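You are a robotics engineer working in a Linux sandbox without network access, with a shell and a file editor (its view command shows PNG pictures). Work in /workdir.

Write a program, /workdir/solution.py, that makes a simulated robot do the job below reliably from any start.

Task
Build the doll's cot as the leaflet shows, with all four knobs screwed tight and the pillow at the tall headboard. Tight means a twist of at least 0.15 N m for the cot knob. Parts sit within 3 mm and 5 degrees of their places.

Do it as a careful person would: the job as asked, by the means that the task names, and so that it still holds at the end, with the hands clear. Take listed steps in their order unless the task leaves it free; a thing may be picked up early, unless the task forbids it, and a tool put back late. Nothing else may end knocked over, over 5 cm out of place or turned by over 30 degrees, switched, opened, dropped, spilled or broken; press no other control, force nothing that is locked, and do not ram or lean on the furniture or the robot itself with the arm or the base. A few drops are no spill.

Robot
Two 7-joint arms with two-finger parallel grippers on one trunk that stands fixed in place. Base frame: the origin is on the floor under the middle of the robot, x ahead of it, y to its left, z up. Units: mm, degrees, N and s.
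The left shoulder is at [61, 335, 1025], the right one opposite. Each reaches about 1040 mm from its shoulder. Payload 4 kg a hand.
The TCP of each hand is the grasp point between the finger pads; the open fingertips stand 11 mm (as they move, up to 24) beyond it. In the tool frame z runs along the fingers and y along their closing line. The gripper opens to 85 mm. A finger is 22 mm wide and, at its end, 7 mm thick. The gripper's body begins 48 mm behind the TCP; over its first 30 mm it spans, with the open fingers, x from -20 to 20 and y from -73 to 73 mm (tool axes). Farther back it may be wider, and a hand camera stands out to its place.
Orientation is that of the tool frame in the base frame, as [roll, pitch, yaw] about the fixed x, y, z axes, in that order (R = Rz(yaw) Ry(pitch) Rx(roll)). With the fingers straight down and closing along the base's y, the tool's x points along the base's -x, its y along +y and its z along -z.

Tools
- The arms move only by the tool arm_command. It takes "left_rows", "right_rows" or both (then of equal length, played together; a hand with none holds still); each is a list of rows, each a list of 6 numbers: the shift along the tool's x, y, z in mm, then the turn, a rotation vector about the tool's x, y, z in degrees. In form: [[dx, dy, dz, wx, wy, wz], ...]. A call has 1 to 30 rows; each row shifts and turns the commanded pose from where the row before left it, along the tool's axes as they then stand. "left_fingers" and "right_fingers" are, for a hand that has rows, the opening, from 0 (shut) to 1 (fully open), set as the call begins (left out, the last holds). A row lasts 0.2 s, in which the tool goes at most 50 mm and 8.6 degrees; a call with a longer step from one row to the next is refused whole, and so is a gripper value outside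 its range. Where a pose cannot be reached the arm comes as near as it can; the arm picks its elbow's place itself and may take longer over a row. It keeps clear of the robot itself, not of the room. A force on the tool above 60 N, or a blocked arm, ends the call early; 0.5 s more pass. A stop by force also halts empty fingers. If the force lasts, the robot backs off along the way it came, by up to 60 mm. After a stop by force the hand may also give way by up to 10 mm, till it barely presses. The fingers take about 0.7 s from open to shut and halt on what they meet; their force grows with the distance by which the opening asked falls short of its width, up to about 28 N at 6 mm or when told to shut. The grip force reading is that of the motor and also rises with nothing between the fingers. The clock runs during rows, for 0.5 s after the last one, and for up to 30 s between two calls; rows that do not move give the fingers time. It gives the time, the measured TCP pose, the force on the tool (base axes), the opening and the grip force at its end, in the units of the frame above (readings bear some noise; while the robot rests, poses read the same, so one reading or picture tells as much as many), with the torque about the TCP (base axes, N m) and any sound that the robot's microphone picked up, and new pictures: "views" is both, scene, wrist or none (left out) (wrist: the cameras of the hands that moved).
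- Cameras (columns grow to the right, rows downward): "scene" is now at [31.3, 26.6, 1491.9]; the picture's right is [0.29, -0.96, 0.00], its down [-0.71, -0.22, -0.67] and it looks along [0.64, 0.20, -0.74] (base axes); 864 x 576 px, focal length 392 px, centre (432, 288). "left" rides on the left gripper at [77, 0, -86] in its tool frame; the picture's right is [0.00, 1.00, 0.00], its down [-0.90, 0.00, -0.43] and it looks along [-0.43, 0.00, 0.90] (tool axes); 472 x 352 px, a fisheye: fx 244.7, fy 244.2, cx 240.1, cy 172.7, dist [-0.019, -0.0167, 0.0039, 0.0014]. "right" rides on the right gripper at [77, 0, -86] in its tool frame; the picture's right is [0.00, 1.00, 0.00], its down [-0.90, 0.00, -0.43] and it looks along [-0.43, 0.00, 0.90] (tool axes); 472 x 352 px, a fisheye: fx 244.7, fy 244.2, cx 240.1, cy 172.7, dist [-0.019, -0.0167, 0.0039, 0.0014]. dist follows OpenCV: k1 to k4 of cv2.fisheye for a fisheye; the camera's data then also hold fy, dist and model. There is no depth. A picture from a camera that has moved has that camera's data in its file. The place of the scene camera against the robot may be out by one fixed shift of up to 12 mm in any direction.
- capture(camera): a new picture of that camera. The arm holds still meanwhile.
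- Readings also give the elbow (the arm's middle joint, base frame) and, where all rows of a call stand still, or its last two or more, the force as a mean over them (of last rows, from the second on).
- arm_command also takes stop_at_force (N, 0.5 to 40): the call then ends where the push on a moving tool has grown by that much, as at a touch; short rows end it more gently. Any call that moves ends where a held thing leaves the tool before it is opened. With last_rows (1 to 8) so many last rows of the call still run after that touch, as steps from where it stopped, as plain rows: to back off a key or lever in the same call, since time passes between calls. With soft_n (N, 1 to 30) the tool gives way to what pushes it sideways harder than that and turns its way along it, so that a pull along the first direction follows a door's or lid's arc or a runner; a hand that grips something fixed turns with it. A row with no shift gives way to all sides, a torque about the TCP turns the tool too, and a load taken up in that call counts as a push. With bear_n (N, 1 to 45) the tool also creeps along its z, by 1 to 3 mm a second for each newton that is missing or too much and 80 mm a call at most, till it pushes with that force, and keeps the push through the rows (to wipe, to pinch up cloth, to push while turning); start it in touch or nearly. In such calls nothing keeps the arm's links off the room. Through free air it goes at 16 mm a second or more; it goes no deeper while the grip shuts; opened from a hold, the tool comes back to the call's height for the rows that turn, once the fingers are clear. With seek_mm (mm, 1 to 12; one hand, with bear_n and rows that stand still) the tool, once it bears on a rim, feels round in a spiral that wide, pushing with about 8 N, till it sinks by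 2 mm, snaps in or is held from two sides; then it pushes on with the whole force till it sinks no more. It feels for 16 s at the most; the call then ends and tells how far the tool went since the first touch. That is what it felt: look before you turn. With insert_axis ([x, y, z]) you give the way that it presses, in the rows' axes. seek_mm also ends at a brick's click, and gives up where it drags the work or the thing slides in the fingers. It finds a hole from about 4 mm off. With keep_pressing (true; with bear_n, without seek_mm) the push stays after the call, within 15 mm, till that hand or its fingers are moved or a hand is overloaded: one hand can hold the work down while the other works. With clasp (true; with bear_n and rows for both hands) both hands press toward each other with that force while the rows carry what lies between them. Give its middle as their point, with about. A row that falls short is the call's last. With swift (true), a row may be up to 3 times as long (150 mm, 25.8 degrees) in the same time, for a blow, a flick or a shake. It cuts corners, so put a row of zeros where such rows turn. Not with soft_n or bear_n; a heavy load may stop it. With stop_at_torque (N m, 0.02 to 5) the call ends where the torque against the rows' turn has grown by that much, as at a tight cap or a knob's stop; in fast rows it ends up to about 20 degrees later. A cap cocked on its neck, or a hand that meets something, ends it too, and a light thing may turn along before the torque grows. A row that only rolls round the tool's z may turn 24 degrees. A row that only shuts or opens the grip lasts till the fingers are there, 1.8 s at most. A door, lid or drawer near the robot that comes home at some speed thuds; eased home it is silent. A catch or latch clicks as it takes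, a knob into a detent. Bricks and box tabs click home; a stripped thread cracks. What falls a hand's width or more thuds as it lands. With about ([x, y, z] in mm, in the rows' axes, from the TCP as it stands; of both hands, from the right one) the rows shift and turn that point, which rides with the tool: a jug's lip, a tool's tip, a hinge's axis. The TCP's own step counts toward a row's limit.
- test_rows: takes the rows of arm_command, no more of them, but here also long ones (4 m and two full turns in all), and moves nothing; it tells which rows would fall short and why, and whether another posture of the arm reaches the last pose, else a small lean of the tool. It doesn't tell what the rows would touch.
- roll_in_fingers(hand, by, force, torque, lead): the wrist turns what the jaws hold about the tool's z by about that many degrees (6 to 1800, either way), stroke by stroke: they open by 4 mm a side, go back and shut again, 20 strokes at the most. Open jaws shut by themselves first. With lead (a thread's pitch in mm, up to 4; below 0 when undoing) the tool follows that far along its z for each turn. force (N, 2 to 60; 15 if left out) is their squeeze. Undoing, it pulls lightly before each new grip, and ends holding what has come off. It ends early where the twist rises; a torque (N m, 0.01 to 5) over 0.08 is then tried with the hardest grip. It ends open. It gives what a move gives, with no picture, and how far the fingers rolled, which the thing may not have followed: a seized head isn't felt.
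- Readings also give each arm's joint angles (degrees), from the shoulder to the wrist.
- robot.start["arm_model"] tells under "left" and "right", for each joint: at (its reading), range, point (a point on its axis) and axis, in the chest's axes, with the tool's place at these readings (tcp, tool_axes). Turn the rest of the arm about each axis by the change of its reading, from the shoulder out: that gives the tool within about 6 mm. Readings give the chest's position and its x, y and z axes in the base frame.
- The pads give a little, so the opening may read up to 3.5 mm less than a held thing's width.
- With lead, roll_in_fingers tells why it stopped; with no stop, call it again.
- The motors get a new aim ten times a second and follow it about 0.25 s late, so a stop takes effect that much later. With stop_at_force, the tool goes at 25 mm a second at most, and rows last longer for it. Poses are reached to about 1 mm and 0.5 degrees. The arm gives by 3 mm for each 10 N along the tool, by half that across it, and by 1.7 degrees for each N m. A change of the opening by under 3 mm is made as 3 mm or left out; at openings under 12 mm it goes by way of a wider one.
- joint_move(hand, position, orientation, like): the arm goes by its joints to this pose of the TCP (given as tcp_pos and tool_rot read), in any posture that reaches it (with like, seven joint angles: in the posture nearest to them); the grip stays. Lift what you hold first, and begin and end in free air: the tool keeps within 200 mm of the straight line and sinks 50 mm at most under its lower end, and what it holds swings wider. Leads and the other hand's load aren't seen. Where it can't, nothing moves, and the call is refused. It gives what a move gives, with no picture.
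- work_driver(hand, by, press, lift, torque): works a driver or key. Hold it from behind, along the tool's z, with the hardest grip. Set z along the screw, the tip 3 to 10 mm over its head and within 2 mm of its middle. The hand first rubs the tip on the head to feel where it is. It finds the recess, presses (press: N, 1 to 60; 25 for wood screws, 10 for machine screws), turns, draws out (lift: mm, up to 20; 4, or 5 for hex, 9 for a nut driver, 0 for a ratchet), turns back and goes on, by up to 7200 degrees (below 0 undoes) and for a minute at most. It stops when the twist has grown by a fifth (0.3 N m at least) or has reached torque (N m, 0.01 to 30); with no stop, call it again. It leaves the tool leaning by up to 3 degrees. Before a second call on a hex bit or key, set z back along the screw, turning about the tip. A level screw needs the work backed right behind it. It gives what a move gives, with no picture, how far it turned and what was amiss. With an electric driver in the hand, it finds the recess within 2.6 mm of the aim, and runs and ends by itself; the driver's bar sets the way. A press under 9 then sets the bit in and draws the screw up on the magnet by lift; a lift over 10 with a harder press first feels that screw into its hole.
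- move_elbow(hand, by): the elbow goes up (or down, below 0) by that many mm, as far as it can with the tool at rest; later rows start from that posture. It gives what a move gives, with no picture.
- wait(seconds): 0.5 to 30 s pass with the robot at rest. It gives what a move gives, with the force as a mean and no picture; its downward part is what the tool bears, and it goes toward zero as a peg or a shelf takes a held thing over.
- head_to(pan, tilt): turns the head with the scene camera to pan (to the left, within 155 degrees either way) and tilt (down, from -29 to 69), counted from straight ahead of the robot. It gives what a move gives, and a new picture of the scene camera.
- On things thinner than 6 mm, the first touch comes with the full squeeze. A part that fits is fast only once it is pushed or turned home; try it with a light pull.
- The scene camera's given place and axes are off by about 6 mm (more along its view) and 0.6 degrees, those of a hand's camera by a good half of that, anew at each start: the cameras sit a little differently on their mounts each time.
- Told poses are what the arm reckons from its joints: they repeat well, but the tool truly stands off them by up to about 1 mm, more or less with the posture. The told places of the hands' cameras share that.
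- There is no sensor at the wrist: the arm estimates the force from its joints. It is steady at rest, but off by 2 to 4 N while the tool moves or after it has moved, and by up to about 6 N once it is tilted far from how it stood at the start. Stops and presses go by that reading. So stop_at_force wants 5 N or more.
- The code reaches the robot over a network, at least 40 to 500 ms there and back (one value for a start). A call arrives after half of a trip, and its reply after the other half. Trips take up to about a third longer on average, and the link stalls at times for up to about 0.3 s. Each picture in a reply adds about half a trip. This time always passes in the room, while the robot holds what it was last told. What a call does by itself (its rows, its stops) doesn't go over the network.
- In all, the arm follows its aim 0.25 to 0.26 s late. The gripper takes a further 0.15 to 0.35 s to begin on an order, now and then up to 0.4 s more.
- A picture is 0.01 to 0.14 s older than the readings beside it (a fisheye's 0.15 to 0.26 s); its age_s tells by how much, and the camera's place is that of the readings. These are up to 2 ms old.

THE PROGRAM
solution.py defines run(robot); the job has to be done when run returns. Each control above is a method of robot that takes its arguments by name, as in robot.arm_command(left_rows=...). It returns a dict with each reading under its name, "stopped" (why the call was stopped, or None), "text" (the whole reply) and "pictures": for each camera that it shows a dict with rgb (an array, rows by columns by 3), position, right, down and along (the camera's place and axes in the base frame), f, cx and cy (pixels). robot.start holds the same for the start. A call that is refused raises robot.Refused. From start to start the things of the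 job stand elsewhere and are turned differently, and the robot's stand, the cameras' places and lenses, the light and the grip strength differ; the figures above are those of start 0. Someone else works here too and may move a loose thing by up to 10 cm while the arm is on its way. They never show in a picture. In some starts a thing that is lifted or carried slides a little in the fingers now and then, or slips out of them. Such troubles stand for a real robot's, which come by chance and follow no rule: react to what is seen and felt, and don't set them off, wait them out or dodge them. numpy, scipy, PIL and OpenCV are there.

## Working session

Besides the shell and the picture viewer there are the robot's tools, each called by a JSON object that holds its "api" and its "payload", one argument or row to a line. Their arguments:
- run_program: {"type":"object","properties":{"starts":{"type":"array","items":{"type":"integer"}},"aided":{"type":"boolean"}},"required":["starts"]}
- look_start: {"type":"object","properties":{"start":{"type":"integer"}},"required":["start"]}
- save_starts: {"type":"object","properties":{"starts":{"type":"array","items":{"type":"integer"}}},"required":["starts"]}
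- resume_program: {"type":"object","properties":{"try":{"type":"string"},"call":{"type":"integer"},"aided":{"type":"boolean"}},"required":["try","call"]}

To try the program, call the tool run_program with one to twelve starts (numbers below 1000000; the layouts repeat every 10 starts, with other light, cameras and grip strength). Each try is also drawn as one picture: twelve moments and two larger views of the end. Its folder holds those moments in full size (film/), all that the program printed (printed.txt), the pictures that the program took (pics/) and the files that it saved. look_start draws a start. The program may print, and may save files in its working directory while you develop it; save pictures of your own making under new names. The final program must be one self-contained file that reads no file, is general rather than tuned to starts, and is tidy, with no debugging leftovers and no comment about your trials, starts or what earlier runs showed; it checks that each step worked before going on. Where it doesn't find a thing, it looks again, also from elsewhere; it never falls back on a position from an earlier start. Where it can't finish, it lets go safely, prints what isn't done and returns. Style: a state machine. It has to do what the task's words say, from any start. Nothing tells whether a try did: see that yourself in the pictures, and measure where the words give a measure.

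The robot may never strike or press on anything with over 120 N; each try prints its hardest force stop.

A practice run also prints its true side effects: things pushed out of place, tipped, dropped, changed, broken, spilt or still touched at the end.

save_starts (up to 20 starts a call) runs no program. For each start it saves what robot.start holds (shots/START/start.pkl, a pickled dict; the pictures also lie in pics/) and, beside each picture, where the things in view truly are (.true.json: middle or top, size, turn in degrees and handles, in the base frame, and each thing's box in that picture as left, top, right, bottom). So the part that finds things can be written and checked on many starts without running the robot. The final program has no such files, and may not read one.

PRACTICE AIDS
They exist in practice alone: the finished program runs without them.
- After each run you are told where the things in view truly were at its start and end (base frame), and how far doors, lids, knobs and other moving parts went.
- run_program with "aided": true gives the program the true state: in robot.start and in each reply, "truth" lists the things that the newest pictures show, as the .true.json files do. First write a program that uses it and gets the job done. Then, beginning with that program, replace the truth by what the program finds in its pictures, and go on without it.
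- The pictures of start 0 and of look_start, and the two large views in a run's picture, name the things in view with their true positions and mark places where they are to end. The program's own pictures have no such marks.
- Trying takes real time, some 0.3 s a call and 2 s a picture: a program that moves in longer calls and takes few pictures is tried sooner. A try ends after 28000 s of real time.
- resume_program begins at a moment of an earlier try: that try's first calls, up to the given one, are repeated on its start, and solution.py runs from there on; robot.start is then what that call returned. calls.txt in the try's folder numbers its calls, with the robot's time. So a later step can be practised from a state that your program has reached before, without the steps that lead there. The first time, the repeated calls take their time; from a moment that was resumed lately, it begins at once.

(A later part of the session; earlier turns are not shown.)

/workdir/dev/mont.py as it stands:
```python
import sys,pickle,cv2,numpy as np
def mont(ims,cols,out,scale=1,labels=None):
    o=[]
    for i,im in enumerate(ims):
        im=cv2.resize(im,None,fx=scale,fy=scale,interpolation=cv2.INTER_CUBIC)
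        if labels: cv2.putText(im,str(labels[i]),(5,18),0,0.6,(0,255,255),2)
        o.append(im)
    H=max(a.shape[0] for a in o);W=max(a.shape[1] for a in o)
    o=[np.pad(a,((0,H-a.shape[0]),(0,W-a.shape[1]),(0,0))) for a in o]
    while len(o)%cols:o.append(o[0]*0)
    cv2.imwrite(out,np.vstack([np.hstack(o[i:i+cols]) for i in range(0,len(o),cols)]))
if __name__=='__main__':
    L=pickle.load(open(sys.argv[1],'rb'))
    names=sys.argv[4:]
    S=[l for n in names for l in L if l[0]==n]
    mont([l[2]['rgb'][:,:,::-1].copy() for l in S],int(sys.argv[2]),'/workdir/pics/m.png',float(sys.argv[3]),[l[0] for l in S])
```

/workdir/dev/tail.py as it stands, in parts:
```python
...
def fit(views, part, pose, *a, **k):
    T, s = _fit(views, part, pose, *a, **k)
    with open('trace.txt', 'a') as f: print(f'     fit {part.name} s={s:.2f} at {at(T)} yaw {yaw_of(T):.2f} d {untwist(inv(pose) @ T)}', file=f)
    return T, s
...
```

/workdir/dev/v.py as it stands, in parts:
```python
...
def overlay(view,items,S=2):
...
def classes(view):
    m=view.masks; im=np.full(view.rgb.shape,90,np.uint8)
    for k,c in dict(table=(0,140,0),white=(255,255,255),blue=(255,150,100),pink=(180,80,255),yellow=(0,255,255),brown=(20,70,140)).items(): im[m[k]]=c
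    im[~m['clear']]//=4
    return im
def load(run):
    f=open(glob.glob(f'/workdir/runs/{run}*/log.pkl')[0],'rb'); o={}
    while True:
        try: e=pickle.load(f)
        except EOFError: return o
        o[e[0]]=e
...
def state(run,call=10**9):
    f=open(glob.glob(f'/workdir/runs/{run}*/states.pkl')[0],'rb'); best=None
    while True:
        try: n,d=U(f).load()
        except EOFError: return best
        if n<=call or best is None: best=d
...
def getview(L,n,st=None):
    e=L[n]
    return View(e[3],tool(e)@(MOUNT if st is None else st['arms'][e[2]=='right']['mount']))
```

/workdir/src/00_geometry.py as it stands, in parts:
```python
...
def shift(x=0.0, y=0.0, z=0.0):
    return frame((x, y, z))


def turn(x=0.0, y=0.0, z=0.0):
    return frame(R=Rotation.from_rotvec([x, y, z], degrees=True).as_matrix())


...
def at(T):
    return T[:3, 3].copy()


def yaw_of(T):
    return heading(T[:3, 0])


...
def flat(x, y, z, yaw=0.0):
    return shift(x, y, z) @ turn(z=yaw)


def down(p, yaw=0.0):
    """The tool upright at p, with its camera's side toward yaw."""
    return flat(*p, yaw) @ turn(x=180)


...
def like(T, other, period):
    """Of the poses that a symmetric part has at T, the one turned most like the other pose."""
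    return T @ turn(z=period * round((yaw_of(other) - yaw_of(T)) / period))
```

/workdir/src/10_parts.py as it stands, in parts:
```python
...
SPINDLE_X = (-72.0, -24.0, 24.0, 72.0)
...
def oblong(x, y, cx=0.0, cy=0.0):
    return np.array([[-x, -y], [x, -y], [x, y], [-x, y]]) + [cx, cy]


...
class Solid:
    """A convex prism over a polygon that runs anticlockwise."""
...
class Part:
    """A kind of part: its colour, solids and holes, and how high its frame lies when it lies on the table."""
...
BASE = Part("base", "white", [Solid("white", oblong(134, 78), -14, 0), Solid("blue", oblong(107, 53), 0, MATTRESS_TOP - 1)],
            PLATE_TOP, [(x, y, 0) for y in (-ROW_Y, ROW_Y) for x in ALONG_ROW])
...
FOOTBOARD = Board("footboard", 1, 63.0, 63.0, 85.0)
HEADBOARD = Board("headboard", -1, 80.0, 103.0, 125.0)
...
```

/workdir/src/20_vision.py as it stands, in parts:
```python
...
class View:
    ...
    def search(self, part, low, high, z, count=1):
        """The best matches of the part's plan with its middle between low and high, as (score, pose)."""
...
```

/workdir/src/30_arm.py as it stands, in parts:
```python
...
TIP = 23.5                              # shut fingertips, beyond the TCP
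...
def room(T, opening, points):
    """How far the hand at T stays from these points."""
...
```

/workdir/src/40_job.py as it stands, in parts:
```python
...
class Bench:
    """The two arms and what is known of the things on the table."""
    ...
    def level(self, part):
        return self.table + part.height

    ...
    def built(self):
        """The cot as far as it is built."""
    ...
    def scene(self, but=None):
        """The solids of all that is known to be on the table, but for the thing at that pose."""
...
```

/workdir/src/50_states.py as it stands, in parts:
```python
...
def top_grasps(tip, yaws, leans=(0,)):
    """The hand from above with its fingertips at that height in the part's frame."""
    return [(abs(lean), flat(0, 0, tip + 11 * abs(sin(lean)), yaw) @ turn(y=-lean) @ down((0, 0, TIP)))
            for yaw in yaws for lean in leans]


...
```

```bash
cd /workdir && cat src/50_states.py; cat dev/tail.py; cat dev/e3.py; cat build.sh
```

```text
# ---------------------------------------------------------------- the job

LEAN = 18.0   # the hand that sets a board leans by this in the board's plane, for reach
SEARCH = ((0, 0), (0, 0), (1.5, 0), (-1.5, 0), (0, 1.5), (0, -1.5))   # where a part that will not go in is tried
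STROKE = 60.0   # the fingers turn a knob by this much at a time, which keeps them off the headboard


def crown_grasp(board, depth):
    """The hand astride the board's crown, in the board's frame."""
    s = board.end
    return aimed((-3 * s, board.top - depth, 0), (s * sin(LEAN), -cos(LEAN), 0), (s, 0, 0))


def leg_grasps():
    """The fingers on either side of a lying board's leg, just short of the panel and of the table."""
    grasps = []
    for lean in (25, 15, 35, 5, 45):
        corner = 10.2 + max(0.0, 22 * sin(lean) - 10.5) * cos(lean) / sin(lean)
        way = np.array([0, sin(lean), -cos(lean)])
        for x in (-ROW_Y, ROW_Y):
            tip = np.array([x, corner - 11 * cos(lean), -6.5 + 11 * sin(lean)])
            grasps.append((abs(lean - 23), aimed(tip - TIP * way, way, (0, 1, 0))))
    return grasps


def top_grasps(tip, yaws, leans=(0,)):
    """The hand from above with its fingertips at that height in the part's frame."""
    return [(abs(lean), flat(0, 0, tip + 11 * abs(sin(lean)), yaw) @ turn(y=-lean) @ down((0, 0, TIP)))
            for yaw in yaws for lean in leans]


class Job(Bench):
    def __init__(self, robot):
        super().__init__(robot)
        self.state = "survey"

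    def step(self):
        self.state = getattr(self, self.state)()

    def run(self):
        while self.state:
            self.step()

    # ------------------------------------------------------------ before the first step

    def survey(self):
        for arm in (self.right, self.left):
            self.home(arm)
        views = [self.look(arm, (730, 200 + 190 * arm.sign), 520, 0, 25, 85) for arm in (self.right, self.left)]
        base = self.spot(views, BASE)
        if not base:
            raise Trouble("the base is not found")
        self.cot = base[0]
        tools = [view.pose @ inv(arm.mount) for view, arm in zip(views, (self.right, self.left))]
        heights = self.calibrate(self.left, ((300, 0, 10), (270, 80, 0), (270, -80, 0)))
        heights += self.calibrate(self.right, ((300, 0, 0), (300, 60, 0), (300, -50, 0)))
        self.table = np.median(heights) - PLATE_TOP
        self.cot[2, 3] = self.level(BASE)
        if not -110 < wrap(yaw_of(self.cot) - 135) < 90:
            self.cot = self.cot @ turn(z=180)
        if wrap(yaw_of(self.cot) - 135) < -90:
            self.cot = self.cot @ turn(z=180)
        for view, tool, arm in zip(views, tools, (self.right, self.left)):
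            view.pose = tool @ arm.mount
        for part, count in ((RAIL, 2), (KNOB, 4), (PILLOW, 1), (FOOTBOARD, 1), (HEADBOARD, 1)):
            self.loose[part] = self.spot(views, part, count=count)
            if len(self.loose[part]) < count:
                raise Trouble(f"a {part.name} is not found")
        rack = self.spot(views, RACK)
        if not rack:
            raise Trouble("the rack is not found")
        self.rack = rack[0]
        self.note(self.table, {p.name: [(*at(T)[:2].round().tolist(), round(yaw_of(T))) for T in v] for p, v in self.loose.items()}, at(self.rack), at(self.cot), yaw_of(self.cot))
        return "park_rails"

    def calibrate(self, arm, stands):
        """Finds how the camera truly sits: its place by the open pads, its tilt by the level base."""
        self.home(self.other(arm))
        shots = [(self.look(arm, at(self.cot), *stand, fingers=85), arm.pose) for stand in stands]
        for _ in range(3):
            for view, _ in shots:
                view.pose = arm.mount
            pads, support = fit([view for view, _ in shots], PADS, np.eye(4), (0, 1, 2, 5))
            mount, bases = inv(pads) @ arm.mount, []
            for view, tool in shots:
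                view.pose = tool @ mount
                T, share = fit([view], BASE, self.cot, range(6), reaches=(12, 6, 3, 2, 2))
                if share > 0.7 and angle(T[:3, 2], UP) < 2.5:
                    bases.append((T, np.degrees(np.cross(T[:3, 2], UP)) @ view.pose[:3, :3]))
            if support < 0.5 or len(bases) < 2:
                raise Trouble(f"the {arm.side} camera could not be set")
            arm.mount = mount @ turn(*np.mean([tilt for _, tilt in bases], axis=0))
        self.note(arm.side, untwist(inv(MOUNT) @ arm.mount), [T[2, 3].round(1) for T, _ in bases])
        self.cot = flat(*at(bases[-1][0]), yaw_of(bases[-1][0]))
        return [T[2, 3] for T, _ in bases]

    def site(self):
        """Where the cot is built: the left hand reaches all of it upright, and the rack is clear of it."""
        return flat(615, min(265.0, self.rack[1, 3] - 240), self.level(BASE), 90)

    def drag_path(self):
        """Poses of the base on its way to the site: toward the robot first, so that it has room to turn."""
        site, swing = self.site(), wrap(90 - yaw_of(self.cot))
        middle = at(site) + [np.clip(self.cot[0, 3] - site[0, 3], 0, abs(swing)), 0, 0]
        return ([flat(*p, yaw_of(self.cot)) for p in along(at(self.cot), middle, 8)]
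                + [flat(*middle, a[0]) for a in along([yaw_of(self.cot)], [yaw_of(self.cot) + swing], 2.5)]
                + [flat(*p, 90) for p in along(middle, at(site), 8)] + [site])

    def in_the_way(self, part, margin):
        shape = np.c_[part.plan[0], np.zeros(len(part.plan[0]))] if part is not RAIL else part.holes
        path = self.drag_path()
        return [i for i, T in enumerate(self.loose[part])
                if min(norm(np.maximum(np.abs(place(inv(B) @ T, shape)[:, :2]) - [134, 78], 0)).min() for B in path) < margin]

    def park_rails(self):
        """Lays the rails that are where the cot is to be built beyond the rack."""
        blocking = self.in_the_way(RAIL, 50)
        if not blocking:
            return "park_knobs"
        arm = self.left
        self.home(self.right)
        wish = flat(self.rack[0, 3] - 70, self.rack[1, 3] + 235, 0, 90)
        pose = self.free_spot(self.look(arm, at(wish) + [40, 0, 0], 400, 0, 15, 85), RAIL, wish, 24)
        self.take(arm, RAIL, blocking[0], top_grasps(-5, (0, 180)), 36, 16)
        self.put_down(arm, like(pose, arm.pose @ arm.held, 180))
        return "park_rails"

    def ferry(self, part, index, wish, grasps, opening):
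        """Moves a small part to bare table near wish, with whichever hand reaches both places."""
        pose = self.loose[part][index]
        arm = self.right if self.best_grasp(self.right, pose, grasps, opening) is not None else self.left
        self.home(self.other(arm))
        goal = self.free_spot(self.look(arm, at(wish), 360, 0, 15, 85), part, wish, 28)
        self.take(arm, part, index, grasps, opening, WIDTHS[part.name])
        options = [goal @ turn(z=a) for a in np.arange(0, 360, max(part.period, 15))]
        goal = min(options, key=lambda T: abs(arm.joints(T @ inv(arm.held))[6]) / 3 + arm.stretch(T @ inv(arm.held)))
        self.put_down(arm, goal)

    def park_knobs(self):
        blocking = self.in_the_way(KNOB, 25)
        if not blocking:
            return "footboard"
        self.ferry(KNOB, blocking[0], flat(560, 10, 0), top_grasps(-9, range(0, 360, 15), (0, 10, 20)), 40)
        return "park_knobs"

    # ------------------------------------------------------------ step 2: the boards

    def footboard(self):
        self.fetch_board(FOOTBOARD, self.right, self.left)
        return "set_footboard"

    def set_footboard(self):
        self.set_board(FOOTBOARD, self.left)
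        return "press_footboard"

    def press_footboard(self):
        self.press_board(FOOTBOARD, self.left)
        return "bring_near"

    def headboard(self):
        self.fetch_board(HEADBOARD, self.left, self.right)
        return "set_headboard"

    def set_headboard(self):
        self.set_board(HEADBOARD, self.right)
        return "press_headboard"

    def press_headboard(self):
        self.press_board(HEADBOARD, self.right)
        return "spindle"

    def fetch_board(self, board, giver, taker):
        """One hand lifts the board by a leg and the other takes it by the crown."""
        self.take(giver, board, 0, leg_grasps(), 34, 16)
        rise = 53 - angle(giver.held[:3, 2], -UP) / 2
        s = taker.sign
        station = aimed((640, -10 - 50 * s, self.table + 130), (0, -s * sin(rise), cos(rise)), (s, 0, 0))
        self.travel(giver, station @ inv(giver.held), hang=30)
        if not self.in_hand(giver, giver.view(), range(6), reaches=(14, 8, 5, 3, 2, 2)):
            raise Trouble(f"the {board.name} is not seen in the hand")
        pose, G = giver.pose @ giver.held, crown_grasp(board, 22)
        taker.move(pose @ G @ shift(z=-130), pose @ G @ shift(z=-55), fingers=40)
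        taker.settle(pose @ G @ shift(z=-55), 0.8)
        if taker.feel(at(pose @ G) - at(taker.pose), 9):
            raise Trouble(f"the {taker.side} hand met the {board.name}")
        taker.grip(0)
        if not taker.holds(8):
            raise Trouble(f"the {taker.side} hand has not got the {board.name}")
        taker.load, taker.held = board, inv(G)
        giver.let_go(36)
        stand = aimed((0, 0, 0), (0, s * cos(68), -sin(68)), (0, s, 0))
        stand = shift(*place(pose, [0, 45, 0]) - 220 * stand[:3, 2]) @ stand @ turn(y=6) @ shift(*-at(MOUNT))
        giver.move(giver.pose @ shift(z=-60), stand)
        if not self.in_hand(taker, giver.view(), (0, 1, 5), reaches=(12, 8, 5, 3, 2, 2)):
            raise Trouble(f"the {board.name} is not seen in the hand")
        self.home(giver)

    def plug(self, arm, seat, rest, clear, slack, free):
        """Sets the load into its seat on the cot.

        It first stands the load at rest beside the seat, which tells how far it reaches from the fingers now.
        Then it comes down from clear over the seat, and has to get within slack of it.
        """
        name = arm.load.name
        for miss in SEARCH:
            self.hover(arm, shift(z=20) @ rest @ inv(arm.held), hang=110)
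            goal = self.cot @ rest @ inv(arm.held)
            arm.settle(shift(z=18) @ goal, 1.0)
            if not arm.feel(-35 * UP, 7, 2.0):
                raise Trouble(f"the {name} is not in the hand")
            self.note(name, 'slid', round(arm.pose[2, 3] - goal[2, 3], 1))
            arm.held = inv(arm.pose) @ shift(z=goal[2, 3] - arm.pose[2, 3]) @ arm.pose @ arm.held
            view = arm.view()
            self.in_hand(arm, view, free)
            if self.check_cot(arm, view):
                goal = self.cot @ shift(*miss) @ seat @ inv(arm.held)
                arm.move(shift(z=goal[2, 3] + clear - arm.pose[2, 3]) @ arm.pose, shift(z=clear) @ goal)
                arm.settle(shift(z=clear) @ goal)
                arm.feel(-(clear + 8) * UP, 8, 1.5)
                self.note('high', (at(arm.pose) - at(goal)).round(1))
                if arm.pose[2, 3] - goal[2, 3] < slack:
                    return
                arm.move(shift(z=clear) @ arm.pose)
        raise Trouble(f"the {name} does not go into its place")

    def set_board(self, board, arm):
        arm.move(shift(z=70) @ arm.pose)
        self.plug(arm, board.seat, shift(0, -8, DOWEL) @ board.seat, DOWEL + 3, 5, (0, 2))
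        arm.let_go(30)
        self.boards.append(board)
        arm.move(arm.pose @ shift(z=-60))

    def press_board(self, board, arm):
        s = board.end
        lean = next((a for a in range(0, 40, 5) if arm.reaches(self.cot @ board.seat @ aimed(
            (0, board.top + 40, 0), (s * sin(a), -cos(a), 0), (0, 0, 1)), 690)), 35)
        way = np.array([s * sin(lean), -cos(lean), 0])
        tips = [board.seat @ aimed([0, board.top + 7 * sin(lean), 0] - TIP * way, way, (0, 0, side)) for side in (1, -1)]
        goal = min(tips, key=lambda T: abs(arm.joints(self.cot @ T)[6]))
        self.hover(arm, shift(z=25) @ goal, fingers=0)
        goal = self.cot @ goal
        arm.move(shift(z=14) @ goal)
        arm.feel(-25 * UP, 8, 3.0)
        self.note('touch', at(arm.pose) - at(goal), arm.read('force'))
        arm.feel(-35 * UP, 25, 2.5)
        self.note('press', at(arm.pose) - at(goal), arm.read('force'))
        arm.move(shift(z=40) @ goal)

    def bring_near(self):
        """Slides the base to the site by its footboard."""
        arm, grasp = self.left, FOOTBOARD.seat @ crown_grasp(FOOTBOARD, 32)
        miss = untwist(inv(self.site()) @ self.cot)
        if norm(miss[:2]) < 14 and abs(miss[5]) < 5:
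            self.press_board(FOOTBOARD, arm)
            return "headboard"
        self.hover(arm, grasp @ shift(z=-65), fingers=30)
        arm.move(self.cot @ grasp @ shift(z=-60))
        if arm.feel(at(self.cot @ grasp) - at(arm.pose), 9):
            raise Trouble("the hand met the footboard")
        arm.grip(0)
        if not arm.holds(8):
            raise Trouble("the footboard is not between the fingers")
        path = [arm.pose] + [B @ inv(self.cot) @ arm.pose for B in self.drag_path()]
        arm.rows([untwist(inv(a) @ b) for a, b in zip(path, path[1:])])
        self.cot = self.site()
        arm.grip(30)
        arm.move(arm.pose @ shift(z=-70))
        self.find_cot(arm)
        return "bring_near"

    # ------------------------------------------------------------ step 3: the spindles

    def spindle(self):
        arm = self.left
        todo = [(x, y) for y in (-ROW_Y, ROW_Y) for x in SPINDLE_X if (x, y) not in self.spindles]
        if not todo:
            return "rail"
        self.home(self.right)
        grasp = down((0, 0, 82), 0 if self.rack[1, 0] > 0 else 180)
        hole = self.racked[0]
        self.travel(arm, self.rack @ shift(*hole) @ shift(z=45) @ grasp, fingers=26)
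        self.rack, support = fit([arm.view()], RACK, self.rack, around=self.scene(but=self.rack))
        goal = self.rack @ shift(*hole) @ grasp
        arm.settle(shift(z=40) @ goal, 0.6)
        if arm.feel(at(goal) - at(arm.pose), 9):
            raise Trouble("the fingers met a spindle")
        arm.settle(goal, 0.6)
        arm.grip(0)
        if not arm.holds(11.7):
            raise Trouble("no spindle is between the fingers")
        self.racked.pop(0)
        arm.load, arm.held = SPINDLE, inv(grasp) @ turn(z=yaw_of(grasp))
        arm.move(shift(z=25) @ arm.pose, step=15)
        self.plug(arm, shift(*todo[0]), shift(*todo[0]) @ shift(-14, 0, PIN), PIN + 3, 3, (0, 1))
        arm.let_go(26)
        self.spindles.append(todo[0])
        arm.move(shift(z=50) @ arm.pose)
        return "spindle"

    # ------------------------------------------------------------ step 4: the rails

    def rail(self):
        arm = self.left
        todo = [y for y in (-ROW_Y, ROW_Y) if y not in self.rails]
        if not todo:
            return "knob"
        self.take(arm, RAIL, 0, top_grasps(-5, (0, 180)), 36, 16)
        seat = flat(0, todo[0], RAIL_TOP - RAIL.height, yaw_of(arm.held))
        for miss in SEARCH:
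            view = self.hover(arm, shift(z=42) @ seat @ inv(arm.held), hang=20)
            if not self.in_hand(arm, view, (0, 1, 2, 4, 5)):
                raise Trouble("the rail is not seen in the hand")
            over = self.cot @ shift(*miss, 27) @ seat @ inv(arm.held)
            arm.move(over)
            arm.settle(over)
            for force in (8, 12, 14):
                arm.feel(-(arm.pose[2, 3] - over[2, 3] + 42) * UP, force, 1.5)
                self.in_hand(arm, arm.view(), (0, 1, 2, 4, 5))
                high = place(inv(self.cot @ seat) @ arm.pose @ arm.held, [[-POST_X, 0, 0], [POST_X, 0, 0]])[:, 2]
                self.note('rail ends', high)
                if not 2 < high.max() < 20:
                    break
            if high.max() <= 2:
                break
            arm.move(shift(z=30) @ arm.pose, step=10)
        else:
            raise Trouble("the rail does not go onto its studs")
        arm.let_go(32)
        self.rails.append(todo[0])
        arm.move(shift(z=50) @ arm.pose)
        return "rail"

    # ------------------------------------------------------------ step 5: the knobs

    def knob(self):
        arm = self.left
        todo = [(x, y) for x in (POST_X, -POST_X) for y in (ROW_Y, -ROW_Y) if (x, y) not in self.knobs]
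        if not todo:
            return "pillow"
        index = int(np.argmin([arm.stretch(down(at(T))) for T in self.loose[KNOB]]))
        grasps = top_grasps(-11, range(0, 360, 15))
        if self.best_grasp(arm, self.loose[KNOB][index], grasps, 40) is None:
            self.ferry(KNOB, index, flat(560, 10, 0), top_grasps(-11, range(0, 360, 15), (0, 10, 20)), 40)
            return "knob"
        self.take(arm, KNOB, index, grasps, 40, 24)
        arm.held = shift(*at(arm.held)) @ turn(x=180)
        x, y = self.stud = todo[0]
        seat = flat(x, y, RAIL_TOP + BALL_UP + THREAD, -90)
        self.plug(arm, seat, shift(-28 * np.sign(x), 0, -THREAD) @ seat, 6, 1.2, (0,))
        return "screw"

    def ball(self, arm, tool):
        """The middle of the knob that is between the open fingers."""
        T, support = fit([arm.view()], KNOB, shift(*place(tool, [0, 0, 15])), (0, 1, 2), reaches=(6, 4, 3, 2, 2))
        if support < 0.5:
            raise Trouble("the knob is not on its stud")
        return at(T)

    def screw(self):
        """Spins the knob down in short strokes, then turns it till it resists and the fingers slip."""
        arm, seated = self.left, self.cot[2, 3] + RAIL_TOP + BALL_UP
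        tool = down(at(arm.pose), yaw_of(arm.pose) + STROKE / 2)
        arm.roll(STROKE / 2, push=1.0)
        arm.let_go(35)
        arm.roll(-STROKE)
        for _ in range(14):
            ball = self.ball(arm, tool)
            self.note('ball', (ball - at(tool)).round(1), round(ball[2] - seated, 1), arm.read('joint angles')[2])
            tool[:3, 3] = *ball[:2], seated - 6 + TIP
            self.link.call("move_elbow", hand=arm.side, by=200)
            arm.settle(tool, 0.6)
            if ball[2] - seated < 1.2:
                break
            for _ in range(int(np.clip((ball[2] - seated - 0.7) / PITCH * 360 / STROKE, 2, 8))):
                arm.grip(0)
                arm.roll(STROKE)
                arm.grip(35)
                arm.roll(-STROKE)
        else:
            raise Trouble("the knob does not go down")
        firm = 0
        for n in range(24):
            reply = self.link.call("roll_in_fingers", hand=arm.side, by=STROKE, force=15, torque=0.17, lead=PITCH)
            self.note('roll', reply["stopped"], reply["fingers rolled"])
            arm.move(tool)
            firm = firm + 1 if reply["stopped"] else 0
            if firm == 2:
                break
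            if firm:
                arm.grip(0)
                arm.roll(STROKE, step=5)
                self.note('hard', arm.read('torque')[2], arm.read('grasp_force'))
                arm.grip(35)
                arm.move(tool)
        else:
            raise Trouble("the knob does not get tight")
        self.note('ball', round(self.ball(arm, tool)[2] - seated, 1))
        self.knobs.append(self.stud)
        arm.move(shift(z=50) @ arm.pose)
        return "knob"

    # ------------------------------------------------------------ step 6: the pillow

    def pillow(self):
        arm = self.left
        grasps = top_grasps(-7, (0, 180))
        if self.best_grasp(arm, self.loose[PILLOW][0], grasps, 62) is None:
            self.ferry(PILLOW, 0, flat(570, 0, 0), top_grasps(-7, (0, 180), (0, 15)), 62)
            return "pillow"
        self.take(arm, PILLOW, 0, grasps, 62, 44)
        self.note(arm.opening, arm.read('grasp_force'))
        seat = flat(-30, 0, MATTRESS_TOP + PILLOW.height, yaw_of(arm.held) - 90)
        view = self.hover(arm, shift(z=95) @ seat @ inv(arm.held))
        self.in_hand(arm, view, (0, 2))
        goal = self.cot @ seat @ inv(arm.held)
        arm.move(shift(z=60) @ goal)
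        arm.settle(shift(z=60) @ goal, 0.7)
        arm.feel(-61 * UP, 7, 4.0)
        self.note('pillow', at(arm.pose) - at(goal))
        arm.let_go(54)
        arm.move(shift(z=110) @ arm.pose)
        self.loose[PILLOW].append(self.cot @ seat)
        return "nudge"

    def nudge(self):
        self.left.view()
        return None


# ================================================================ dev harness
import pickle, sys, traceback, time
np.set_printoptions(precision=2, suppress=True, linewidth=200)
LOG, DEV = [], dict(n=0, truth=[])
_call = Link.call
def where_from():
    f, names = sys._getframe(2), []
    while f and len(names) < 7:
        if f.f_code.co_name not in ('rows', 'run', '<listcomp>', '<module>', 'dev_run'): names.append(f.f_code.co_name)
        if f.f_code.co_name == 'run': break
        f = f.f_back
    return '<'.join(names)
def dev_call(self, name, **a):
    DEV['n'] += 1
    r = _call(self, name, **a)
    src = where_from()
    if r.get('truth') is not None and r.get('pictures'): DEV['truth'] = r['truth']
    q = self.readings
    with open('trace.txt', 'a') as f:
        side = a.get('hand') or a.get('camera') or ('left' if 'left_rows' in a else 'right')
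        s = side if side != 'scene' else 'left'
        opts = {k: v for k, v in a.items() if not k.endswith('_rows') and k not in ('hand', 'position', 'orientation', 'like', 'camera')}
        extra = {k: v for k, v in r.items() if not k.startswith(('stopped', 'left j', 'right j', 'left_', 'right_', 'chest', 'head', 'text', 'truth', 'pictures')) and k != 't'}
        print(DEV['n'], q['t'], side[0], name[:5], src, opts or '', 'p', q[s + '_tcp_pos'], 'r', q[s + '_tool_rot'], 'F', q[s + '_force'], 'M', q[s + '_torque'], 'op', q[s + '_opening'], q[s + '_grasp_force'],
              'j', [round(j) for j in q[s + '_joint angles']], r.get('stopped') or '', extra or '', file=f)
        if r.get('pictures') and r.get('truth'):
            print('     truth', ' '.join(f"{t['name'][4:8]}({t['centre'][0]:.0f},{t['centre'][1]:.0f},{t['centre'][2]:.0f})@{t.get('yaw')}/{t.get('tilt')}" for t in r['truth'] if t['name'].startswith('cot')), file=f)
    for cam, pic in (r.get('pictures') or {}).items():
        with open('log.pkl', 'ab') as f:
            pickle.dump((DEV['n'], src, cam, dict(pic), {k: v for k, v in q.items() if k not in ('pictures', 'arm_model')}, r.get('truth')), f)
    return r
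Link.call = dev_call
def note(self, *a):
    print(f"[{DEV['n']} {self.link.readings['t']}]", *a)
    with open('trace.txt', 'a') as f: print('  ##', *a, file=f)
Job.note = note
class P(pickle.Pickler):
    def persistent_id(self, o): return [k for k, v in globals().items() if v is o][0] if isinstance(o, Part) else None
class U(pickle.Unpickler):
    def persistent_load(self, k): return globals()[k]
_step = Job.step
def dev_step(self):
    snapshot(self); self.note('==', self.state)
    return _step(self)
Job.step = dev_step
_fit = fit
def fit(views, part, pose, *a, **k):
    T, s = _fit(views, part, pose, *a, **k)
    with open('trace.txt', 'a') as f: print(f'     fit {part.name} s={s:.2f} at {at(T)} yaw {yaw_of(T):.2f} d {untwist(inv(pose) @ T)}', file=f)
    return T, s
def snapshot(job):
    d = {k: v for k, v in job.__dict__.items() if k not in ('link', 'left', 'right')}
    d['arms'] = [{k: v for k, v in a.__dict__.items() if k != 'link'} for a in (job.left, job.right)]
    with open('states.pkl', 'ab') as f: P(f).dump((DEV['n'], d))
def restore(job, run, call):
    f = open(f'/workdir/runs/{run}/states.pkl', 'rb'); best = None
    while True:
        try: n, d = U(f).load()
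        except EOFError: break
        if n <= call or best is None: best = (n, d)
    print('restored state of call', best[0])
    d = best[1]; l, r = d.pop('arms'); job.left.__dict__.update(l); job.right.__dict__.update(r); job.__dict__.update(d)
    DEV['n'] = call
def run(robot):
    job = Job(robot)
    try:
        dev_run(job)
    except Exception:
        traceback.print_exc(file=sys.stdout)
    snapshot(job)
def dev_run(job):
    restore(job,'013_start2',408); job.table-=0.5
    for T in job.loose[KNOB]: T[2,3]=job.level(KNOB)
    job.state='knob'; job.run()
#!/bin/bash
# build.sh [experiment-file]: dev build with logging
cd /workdir
cat src/*.py dev/tail.py > solution.py
if [ -n "$1" ]; then cat "$1" >> solution.py; else printf 'def dev_run(job):\n    job.run()\n' >> solution.py; fi
python -m py_compile solution.py && echo built
```

```bash
cd /workdir && ls runs && cat dev/tr.sh && cat runs/019_start2/printed.txt | head -60 && cat dev/v.py
```

```text
002_start0
003_start1
004_start1
005_start1
006_start1
007_start1
008_start1
009_start10
009_start11
009_start12
009_start13
009_start14
009_start15
009_start16
009_start17
009_start18
009_start19
010_start10
011_start1
012_start1
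012_start2
012_start3
013_start2
014_start2
015_start2
016_start2
017_start2
018_start2
019_start2
#!/bin/bash
# tr.sh RUN from to : compact trace
awk -v a=$2 -v b=$3 '/^[0-9]+ /{n=$1} n>=a&&n<=b' /workdir/runs/$1*/trace.txt | sed -E 's/ arm_c / /; s/<step<dev_step//; s/<dev_step//; s/<step//; s/ r \[[^]]*\] F/ F/; s/ M \[[^]]*\]//; s/spin\((580|620),[0-9]+,798\)@[-0-9.]+\/0 ?//g; s/(left|right)_//g' | cut -c1-${4:-250}
restored state of call 408
[408 739.9] == knob
[421 763.4] knob slid 0.4
[422 764.3] knob in hand [0. 0. 0. 0. 0. 0.] 0.0
[429 774.1] high [0.4 0.2 0.1]
[429 774.1] == screw
[433 779.0] ball [ -0.2   0.2 -15. ] 4.0 21.7
[467 826.8] ball [  0.5  -0.1 -15.3] 2.2 21.6
[506 883.7] ball [  0.1   0.9 -15.4] 2.1 21.4
[543 935.3] ball [  0.4   0.8 -15.6] 1.9 21.6
[574 978.4] ball [  0.7   0.1 -15.5] 2.0 21.5
[609 1027.6] ball [  3.    1.6 -17.6] -0.1 21.4
[612 1041.5] roll the twist at the wrist rose to the torque asked for 0.0
[615 1047.0] hard 0.12 38.6
[618 1062.4] roll the twist at the wrist rose to the torque asked for 2.0
[620 1064.3] ball 0.7
[621 1065.5] == knob
Traceback (most recent call last):
  File "solution.py", line 1361, in run
    dev_run(job)
    ~~~~~~~^^^^^
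  File "solution.py", line 1368, in dev_run
    job.state='knob'; job.run()
                      ~~~~~~~^^
  File "solution.py", line 907, in run
    self.step()
    ~~~~~~~~~^^
  File "solution.py", line 1338, in dev_step
    return _step(self)
  File "solution.py", line 903, in step
    self.state = getattr(self, self.state)()
                 ~~~~~~~~~~~~~~~~~~~~~~~~~^^
  File "solution.py", line 1214, in knob
    self.plug(arm, seat, shift(-28 * np.sign(x), 0, -THREAD) @ seat, 6, 1.2, (0,))
    ~~~~~~~~~^^^^^^^^^^^^^^^^^^^^^^^^^^^^^^^^^^^^^^^^^^^^^^^^^^^^^^^^^^^^^^^^^^^^^
  File "solution.py", line 1071, in plug
    self.hover(arm, shift(z=20) @ rest @ inv(arm.held), hang=110)
    ~~~~~~~~~~^^^^^^^^^^^^^^^^^^^^^^^^^^^^^^^^^^^^^^^^^^^^^^^^^^^
  File "solution.py", line 783, in hover
    if self.check_cot(arm, view):
       ~~~~~~~~~~~~~~^^^^^^^^^^^
  File "solution.py", line 773, in check_cot
    self.find_cot(arm)
    ~~~~~~~~~~~~~^^^^^
  File "solution.py", line 767, in find_cot
    raise Trouble("the cot is not found")
<run_path>.Trouble: the cot is not found
import pickle,glob,sys,json
import numpy as np
np.set_printoptions(precision=2,suppress=True,linewidth=170)
for f in sorted(glob.glob('/workdir/src/*.py')): exec(compile(open(f).read(),f,'exec'))
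sys.path.insert(0,'/workdir/dev')
from mont import mont
def overlay(view,items,S=2):
    im=cv2.resize(np.ascontiguousarray(view.rgb[:,:,::-1]),None,fx=S,fy=S,interpolation=cv2.INTER_CUBIC)
    for part,T in items:
        p,w,o=part.outline(place(inv(T),view.eye))
        for pts,c in ((p,(0,0,255)),(part.holes,(0,255,255))):
            if len(pts):
                for u in view.project(place(T,pts)):
                    x,y=np.int32(np.round((u+.5)*S-.5))
                    if 0<=x<im.shape[1] and 0<=y<im.shape[0]: cv2.circle(im,(int(x),int(y)),1,c,-1)
    return im
def classes(view):
    m=view.masks; im=np.full(view.rgb.shape,90,np.uint8)
    for k,c in dict(table=(0,140,0),white=(255,255,255),blue=(255,150,100),pink=(180,80,255),yellow=(0,255,255),brown=(20,70,140)).items(): im[m[k]]=c
    im[~m['clear']]//=4
    return im
def load(run):
    f=open(glob.glob(f'/workdir/runs/{run}*/log.pkl')[0],'rb'); o={}
    while True:
        try: e=pickle.load(f)
        except EOFError: return o
        o[e[0]]=e
class U(pickle.Unpickler):
    def persistent_load(self,k): return globals()[k]
def state(run,call=10**9):
    f=open(glob.glob(f'/workdir/runs/{run}*/states.pkl')[0],'rb'); best=None
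    while True:
        try: n,d=U(f).load()
        except EOFError: return best
        if n<=call or best is None: best=d
def tool(e,side=None):
    side=side or e[2]
    return frame(e[4][side+'_tcp_pos'],Rotation.from_euler('xyz',e[4][side+'_tool_rot'],degrees=True).as_matrix())
def getview(L,n,st=None):
    e=L[n]
    return View(e[3],tool(e)@(MOUNT if st is None else st['arms'][e[2]=='right']['mount']))
```

```bash
cd /workdir && grep -n "roll_" runs/019_start2/trace.txt | cut -c1-420 | head -30; ls runs/019_start2 runs/019_start2/film
```

```text
234:612 1041.5 l roll_ screw<step<dev_step {'by': 60.0, 'force': 15, 'torque': 0.17, 'lead': 1.0} p [555.6, 388.9, 905.6] r [-179.7, 0.0, 30.0] F [-0.6, -2.1, 0.1] M [0.22, -0.25, -0.15] op 35.5 0.1 j [7, 34, 21, 88, -13, 60, -12] the twist at the wrist rose to the torque asked for {'fingers rolled': 0.0, 'strokes': 2}
242:618 1062.4 l roll_ screw<step<dev_step {'by': 60.0, 'force': 15, 'torque': 0.17, 'lead': 1.0} p [556.0, 388.7, 905.9] r [-180.0, 0.0, 25.4] F [-0.3, -0.9, 0.5] M [0.05, 0.0, -0.18] op 36.5 0.0 j [5, 34, 18, 88, -12, 60, -9] the twist at the wrist rose to the torque asked for {'fingers rolled': 2.0, 'strokes': 2}
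runs/019_start2:
calls.txt
film
film.png
log.pkl
pics
printed.txt
solution.py
states.pkl
trace.txt

runs/019_start2/film:
00_739s.png
01_778s.png
02_778s.png
03_820s.png
04_864s.png
05_909s.png
06_909s.png
07_958s.png
08_1010s.png
09_1063s.png
10_1063s.png
11_1100s.png
```

```bash
cd /workdir && for r in 014 015 016 017 018; do echo == $r; grep " roll_" runs/${r}_start2/trace.txt | sed -E 's/<step<dev_step//; s/ F \[[^]]*\]//' | cut -c1-330 | head -14; done; grep -n "truth" runs/019_start2/trace.txt | sed -E 's/spin\([^)]*\)@[-0-9.]+\/[0-9.]+ ?//g' | cut -c1-260 | head -20
```

```text
== 014
431 780.0 l roll_  {'by': 70, 'force': 15, 'torque': 0.2, 'lead': 1.5} p [551.1, 384.3, 909.1] r [179.9, 0.1, 20.9] M [0.15, -0.15, 0.02] op 35.2 0.0 j [-4, 32, 4, 89, -2, 59, -12]  {'fingers rolled': 70.0, 'strokes': 2}
433 803.5 l roll_  {'by': 360, 'force': 15, 'torque': 0.2, 'lead': 1.5} p [551.2, 385.5, 908.2] r [179.6, -0.1, -159.4] M [0.11, 0.01, -0.21] op 35.2 0.0 j [-31, 39, -42, 87, 28, 64, 142]  {'fingers rolled': 360.0, 'strokes': 3}
435 862.8 l roll_  {'by': 720, 'force': 15, 'torque': 0.2, 'lead': 1.5} p [550.7, 385.8, 906.3] r [-179.5, 0.2, -159.5] M [-0.14, -0.09, 0.05] op 35.2 0.0 j [-32, 40, -43, 88, 28, 63, 143]  {'fingers rolled': 720.0, 'strokes': 5}
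== 015
== 016
== 017
== 018
513 991.6 l roll_  {'by': 60, 'force': 15, 'torque': 0.22, 'lead': 1.1} p [551.1, 385.5, 904.0] r [180.0, 0.0, 60.0] M [0.14, 0.03, -0.01] op 35.2 0.0 j [-10, 33, -6, 89, 4, 58, -57]  {'fingers rolled': 60.0, 'strokes': 1}
516 1001.5 l roll_  {'by': 45, 'force': 15, 'torque': 0.22, 'lead': 1.1} p [551.3, 386.5, 904.7] r [-179.9, 0.0, 75.1] M [-0.03, 0.18, -0.2] op 35.5 0.1 j [-4, 33, 4, 89, -3, 59, -66]  {'fingers rolled': 45.0, 'strokes': 1}
520 1012.5 l roll_  {'by': 60, 'force': 15, 'torque': 0.22, 'lead': 1.1} p [551.2, 385.9, 904.9] r [179.9, 0.0, 59.9] M [0.22, -0.11, -0.09] op 35.5 0.0 j [-4, 32, 5, 89, -3, 58, -50]  {'fingers rolled': 60.0, 'strokes': 1}
523 1028.1 l roll_  {'by': 60, 'force': 15, 'torque': 0.22, 'lead': 1.1} p [550.5, 386.3, 905.5] r [-179.9, 0.2, 108.4] M [0.23, -0.25, -0.13] op 35.5 0.1 j [5, 33, 18, 90, -12, 59, -92] the twist at the wrist rose to the torque asked for {'fingers rolled': 2.0, 'strokes': 2}
527 1043.2 l roll_  {'by': 60, 'force': 15, 'torque': 0.22, 'lead': 1.1} p [550.7, 386.1, 904.8] r [179.8, -0.3, 115.6] M [-0.06, -0.1, 0.03] op 36.0 0.0 j [7, 33, 21, 90, -12, 59, -98] the twist at the wrist rose to the torque asked for {'fingers rolled': 2.0, 'strokes': 2}
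530 1057.1 l roll_  {'by': 60, 'force': 15, 'torque': 0.22, 'lead': 1.1} p [550.9, 386.4, 905.4] r [179.9, 0.1, 116.6] M [0.09, -0.25, 0.01] op 36.5 0.0 j [6, 33, 21, 90, -13, 59, -99] the twist at the wrist rose to the torque asked for {'fingers rolled': 2.0, 'strokes': 2}
533 1071.0 l roll_  {'by': 60, 'force': 15, 'torque': 0.22, 'lead': 1.1} p [550.9, 386.6, 904.3] r [180.0, 0.0, 117.7] M [0.09, -0.04, -0.19] op 35.5 0.1 j [7, 33, 21, 90, -14, 60, -99] the twist at the wrist rose to the torque asked for {'fingers rolled': 2.0, 'strokes': 2}
5:     truth base(620,265,764)@-89.0/0 head(622,143,828)@-89.0/0 foot(618,387,820)@91.0/0 rail(553,264,864)@-89.0/0 rail(685,266,864)@91.0/0 pill(650,-159,751)@13.0/0 knob(635,-49,754)@-161.0/0 knob(580,0,754)@-7.0/0
15:     truth base(620,265,764)@-89.0/0 head(622,143,828)@-89.0/0 foot(618,387,820)@91.0/0 rail(553,264,864)@-89.0/0 rail(685,266,864)@91.0/0 pill(650,-159,751)@13.0/0 knob(635,-49,754)@-161.0/0 knob(552,358,904)@24.0/0
21:     truth base(620,265,764)@-89.0/0 head(622,143,828)@-89.0/0 foot(618,387,820)@91.0/0 rail(554,264,864)@-89.0/0 rail(685,266,864)@91.0/0 pill(650,-159,751)@13.0/0 knob(635,-49,754)@-161.0/0 knob(552,358,886)@24.0/0
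38:     truth base(620,265,764)@-89.0/0 head(622,143,828)@-89.0/0 foot(618,387,820)@91.0/0 rail(553,264,865)@-89.0/0 rail(685,266,865)@91.0/0 pill(650,-159,751)@13.0/0 knob(635,-49,754)@-161.0/0 knob(552,386,891)@-6.0/0
75:     truth base(620,265,764)@-89.0/0 head(622,143,829)@-89.0/0 foot(618,387,820)@91.0/0 rail(554,264,865)@-89.0/0 rail(686,266,865)@91.0/0 pill(650,-159,751)@13.0/0 knob(635,-49,754)@-161.0/0 knob(552,386,890)@-128.0/0
117:     truth base(620,265,764)@-89.0/0 head(622,143,829)@-89.0/0 foot(618,387,820)@91.0/0 rail(554,264,865)@-89.0/0 rail(686,266,865)@91.0/0 pill(650,-159,751)@13.0/0 knob(635,-49,754)@-161.0/0 knob(552,386,889)@111.0/0
157:     truth base(620,265,764)@-89.0/0 head(622,143,829)@-89.0/0 foot(618,387,820)@91.0/0 rail(554,264,865)@-89.0/0 rail(685,266,865)@91.0/0 pill(650,-159,751)@13.0/0 knob(635,-49,754)@-161.0/0 knob(552,387,888)@-11.0/0
191:     truth base(620,265,764)@-89.0/0 head(622,143,829)@-89.0/0 foot(618,387,820)@91.0/0 rail(554,264,865)@-89.0/0 rail(685,266,865)@91.0/0 pill(650,-159,751)@13.0/0 knob(635,-49,754)@-161.0/0 knob(552,387,886)@-72.0/0
229:     truth base(596,256,764)@-101.0/0 head(572,136,828)@-101.0/0 foot(620,375,820)@78.0/0 rail(531,268,864)@-101.0/0 rail(661,242,864)@79.0/0 pill(650,-159,751)@13.0/0 knob(635,-49,754)@-161.0/0 knob(555,388,886)@-75.0/0
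246:     truth base(584,252,764)@-108.0/0 head(547,136,828)@-107.0/0 foot(620,369,820)@72.0/0 rail(521,272,864)@-107.0/0 rail(646,233,864)@73.0/0 pill(650,-159,751)@13.0/0 knob(635,-49,754)@-161.0/0 knob(557,389,886)@-81.0/0
254:     truth base(584,252,764)@-108.0/0 head(547,136,828)@-107.0/0 foot(620,369,820)@72.0/0 rail(521,272,864)@-107.0/0 rail(646,233,864)@73.0/0 pill(650,-159,751)@13.0/0 knob(635,-49,754)@-161.0/0 knob(557,389,886)@-81.0/0
262:     truth base(584,252,764)@-108.0/0 head(547,136,828)@-107.0/0 foot(620,369,820)@72.0/0 rail(521,272,864)@-107.0/0 rail(646,233,864)@73.0/0 pill(650,-159,751)@13.0/0 knob(635,-49,754)@-161.0/0 knob(557,389,886)@-81.0/0
266:     truth base(584,252,764)@-108.0/0 head(547,136,828)@-107.0/0 foot(620,369,820)@72.0/0 rail(521,272,864)@-107.0/0 rail(646,233,864)@73.0/0 pill(650,-159,751)@13.0/0 knob(635,-49,754)@-161.0/0 knob(557,389,886)@-81.0/0
277:     truth base(584,252,764)@-108.0/0 head(547,136,828)@-107.0/0 foot(620,369,820)@72.0/0 rail(521,272,864)@-107.0/0 rail(646,233,864)@73.0/0 pill(650,-159,751)@13.0/0 knob(635,-49,754)@-161.0/0 knob(557,389,886)@-81.0/0
288:     truth base(584,252,764)@-108.0/0 head(547,136,828)@-107.0/0 foot(620,369,820)@72.0/0 rail(521,272,864)@-107.0/0 rail(646,233,864)@73.0/0 pill(650,-159,751)@13.0/0 knob(635,-49,754)@-161.0/0 knob(557,389,886)@-81.0/0grep: runs/016_start2/trace.txt: No such file or directory
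```

```bash
cd /workdir && cat > dev/t20.py <<'E'
from v import *
import time
L=load('019_start2'); st=state('019_start2')
MATTRESS=Part("mattress","blue",[Solid("blue",oblong(107,53),0,1)],48)
class R: start={}
job=Bench(R()); job.__dict__.update({k:v for k,v in st.items() if k!='arms'})
ims=[]
for n,e in L.items():
    if 'find_cot' in e[1]:
        v=getview(L,n,st)
        s,T=v.search(MATTRESS,at(job.cot)[:2]-140,at(job.cot)[:2]+140,job.table+48)[0]
        print(n,s,at(T),yaw_of(T),[ (t['centre'],t['yaw']) for t in e[5] if 'base' in t['name']])
        T=like(flat(*at(T)[:2],job.level(BASE),yaw_of(T)),job.cot,180)
        t0=time.time()
        P,sup=fit([v],job.built(),T,around=job.scene(but=job.cot),reaches=(12,8,5,3,2,2)); print('   ',at(P),yaw_of(P),sup,time.time()-t0)
        ims+= [overlay(v,[(job.built(),P)],1),classes(v)]
cv2.imwrite('/workdir/pics/m.png',np.vstack([np.hstack(ims[0::2]),np.hstack(ims[1::2])]))
E
cd dev && python t20.py
```

```text
632 0.51387835 [579.17 254.29 787.97] 66.0 [([584.0, 252.0, 764.0], -108.0)]
    [582.98 252.39 771.97] 72.49389610351736 0.5811320754716981 0.08432531356811523
634 0.5905982 [581.17 250.29 787.97] 72.0 [([584.0, 252.0, 764.0], -108.0)]
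    [583.38 252.1  771.97] 72.52285404451257 0.5851851851851851 0.08883523941040039
636 0.61959326 [583.17 252.29 787.97] 72.0 [([584.0, 252.0, 764.0], -108.0)]
    [582.55 252.63 771.97] 72.53026401502335 0.6121495327102804 0.07556009292602539
```

View /workdir/pics/m.png

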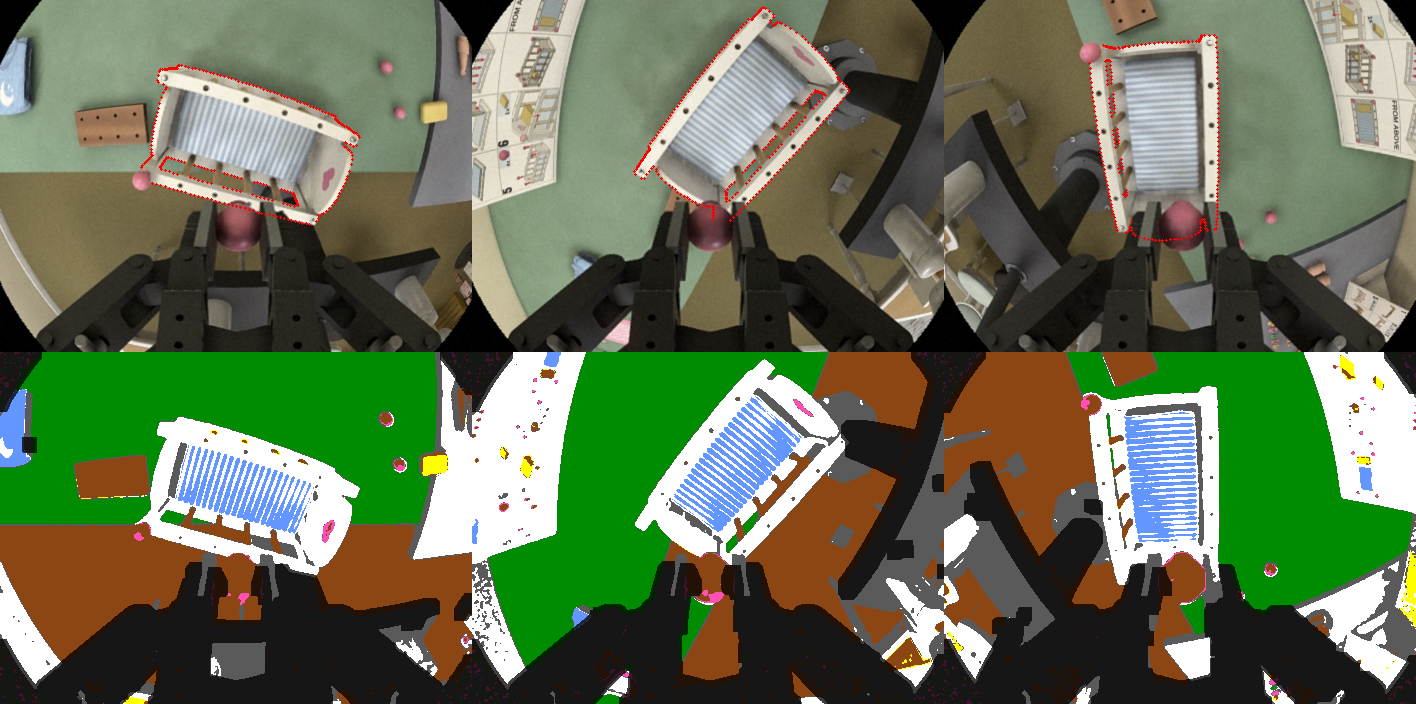

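```bash
cd /workdir && cat > dev/t21.py <<'E'
from v import *
class R: start={}
job=Bench(R()); job.boards=[FOOTBOARD,HEADBOARD]; job.spindles=[(x,y) for y in (-66,66) for x in SPINDLE_X]; job.rails=[-66,66]; job.knobs=[(x,y) for x in (122,-122) for y in (66,-66)]
sol=job.built().solids[2:]
pts=np.vstack([s.edges[:,0] for s in sol]+[np.array([[-118,y,z] for y in range(-50,51,5) for z in range(12,104,4)])])
for lean in (0,4,7,10,14):
    G=top_grasps(-7,(0,),(lean,))[0][1]
    print('set',lean,[round(room(flat(x,0,27,-90)@G,56,pts),1) for x in (-20,-30,-35,-40)])
for lean in (0,4,7,10):
  for back in (10,15,20,25,30):
    T=shift(-60,0,26)@turn(y=back)@turn(z=-90)@turn(y=-lean)@shift(0,7,0)@down((0,0,TIP))
    print('push',lean,back,at(T),round(room(T,0,pts),1))
E
cd dev && python t21.py
```

```text
set 0 [np.float64(8.5), np.float64(8.5), np.float64(8.5), np.float64(5.0)]
set 4 [np.float64(13.5), np.float64(13.5), np.float64(10.0), np.float64(5.0)]
set 7 [np.float64(16.6), np.float64(15.0), np.float64(10.0), np.float64(5.0)]
set 10 [np.float64(14.5), np.float64(14.5), np.float64(10.0), np.float64(5.0)]
set 14 [np.float64(11.8), np.float64(11.8), np.float64(10.0), np.float64(5.0)]
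push 0 10 [-49.03   0.    47.93] 2.6
push 0 15 [-47.16   0.    46.89] 0.0
push 0 20 [-45.38   0.    45.69] 0.0
push 0 25 [-43.72   0.    44.34] 0.0
push 0 30 [-42.19   0.    42.85] 0.0
push 4 10 [-49.04   1.64  47.87] 2.6
push 4 15 [-47.17   1.64  46.83] 1.9
push 4 20 [-45.4    1.64  45.63] 0.0
push 4 25 [-43.75   1.64  44.29] 0.0
push 4 30 [-42.22   1.64  42.8 ] 0.0
push 7 10 [-49.06   2.86  47.75] 2.3
push 7 15 [-47.2    2.86  46.72] 4.3
push 7 20 [-45.44   2.86  45.52] 0.0
push 7 25 [-43.8    2.86  44.18] 0.0
push 7 30 [-42.28   2.86  42.7 ] 0.0
push 10 10 [-49.09   4.08  47.58] 1.9
push 10 15 [-47.25   4.08  46.54] 2.3
push 10 20 [-45.51   4.08  45.35] 0.0
push 10 25 [-43.88   4.08  44.02] 0.0
push 10 30 [-42.37   4.08  42.54] 0.0
```

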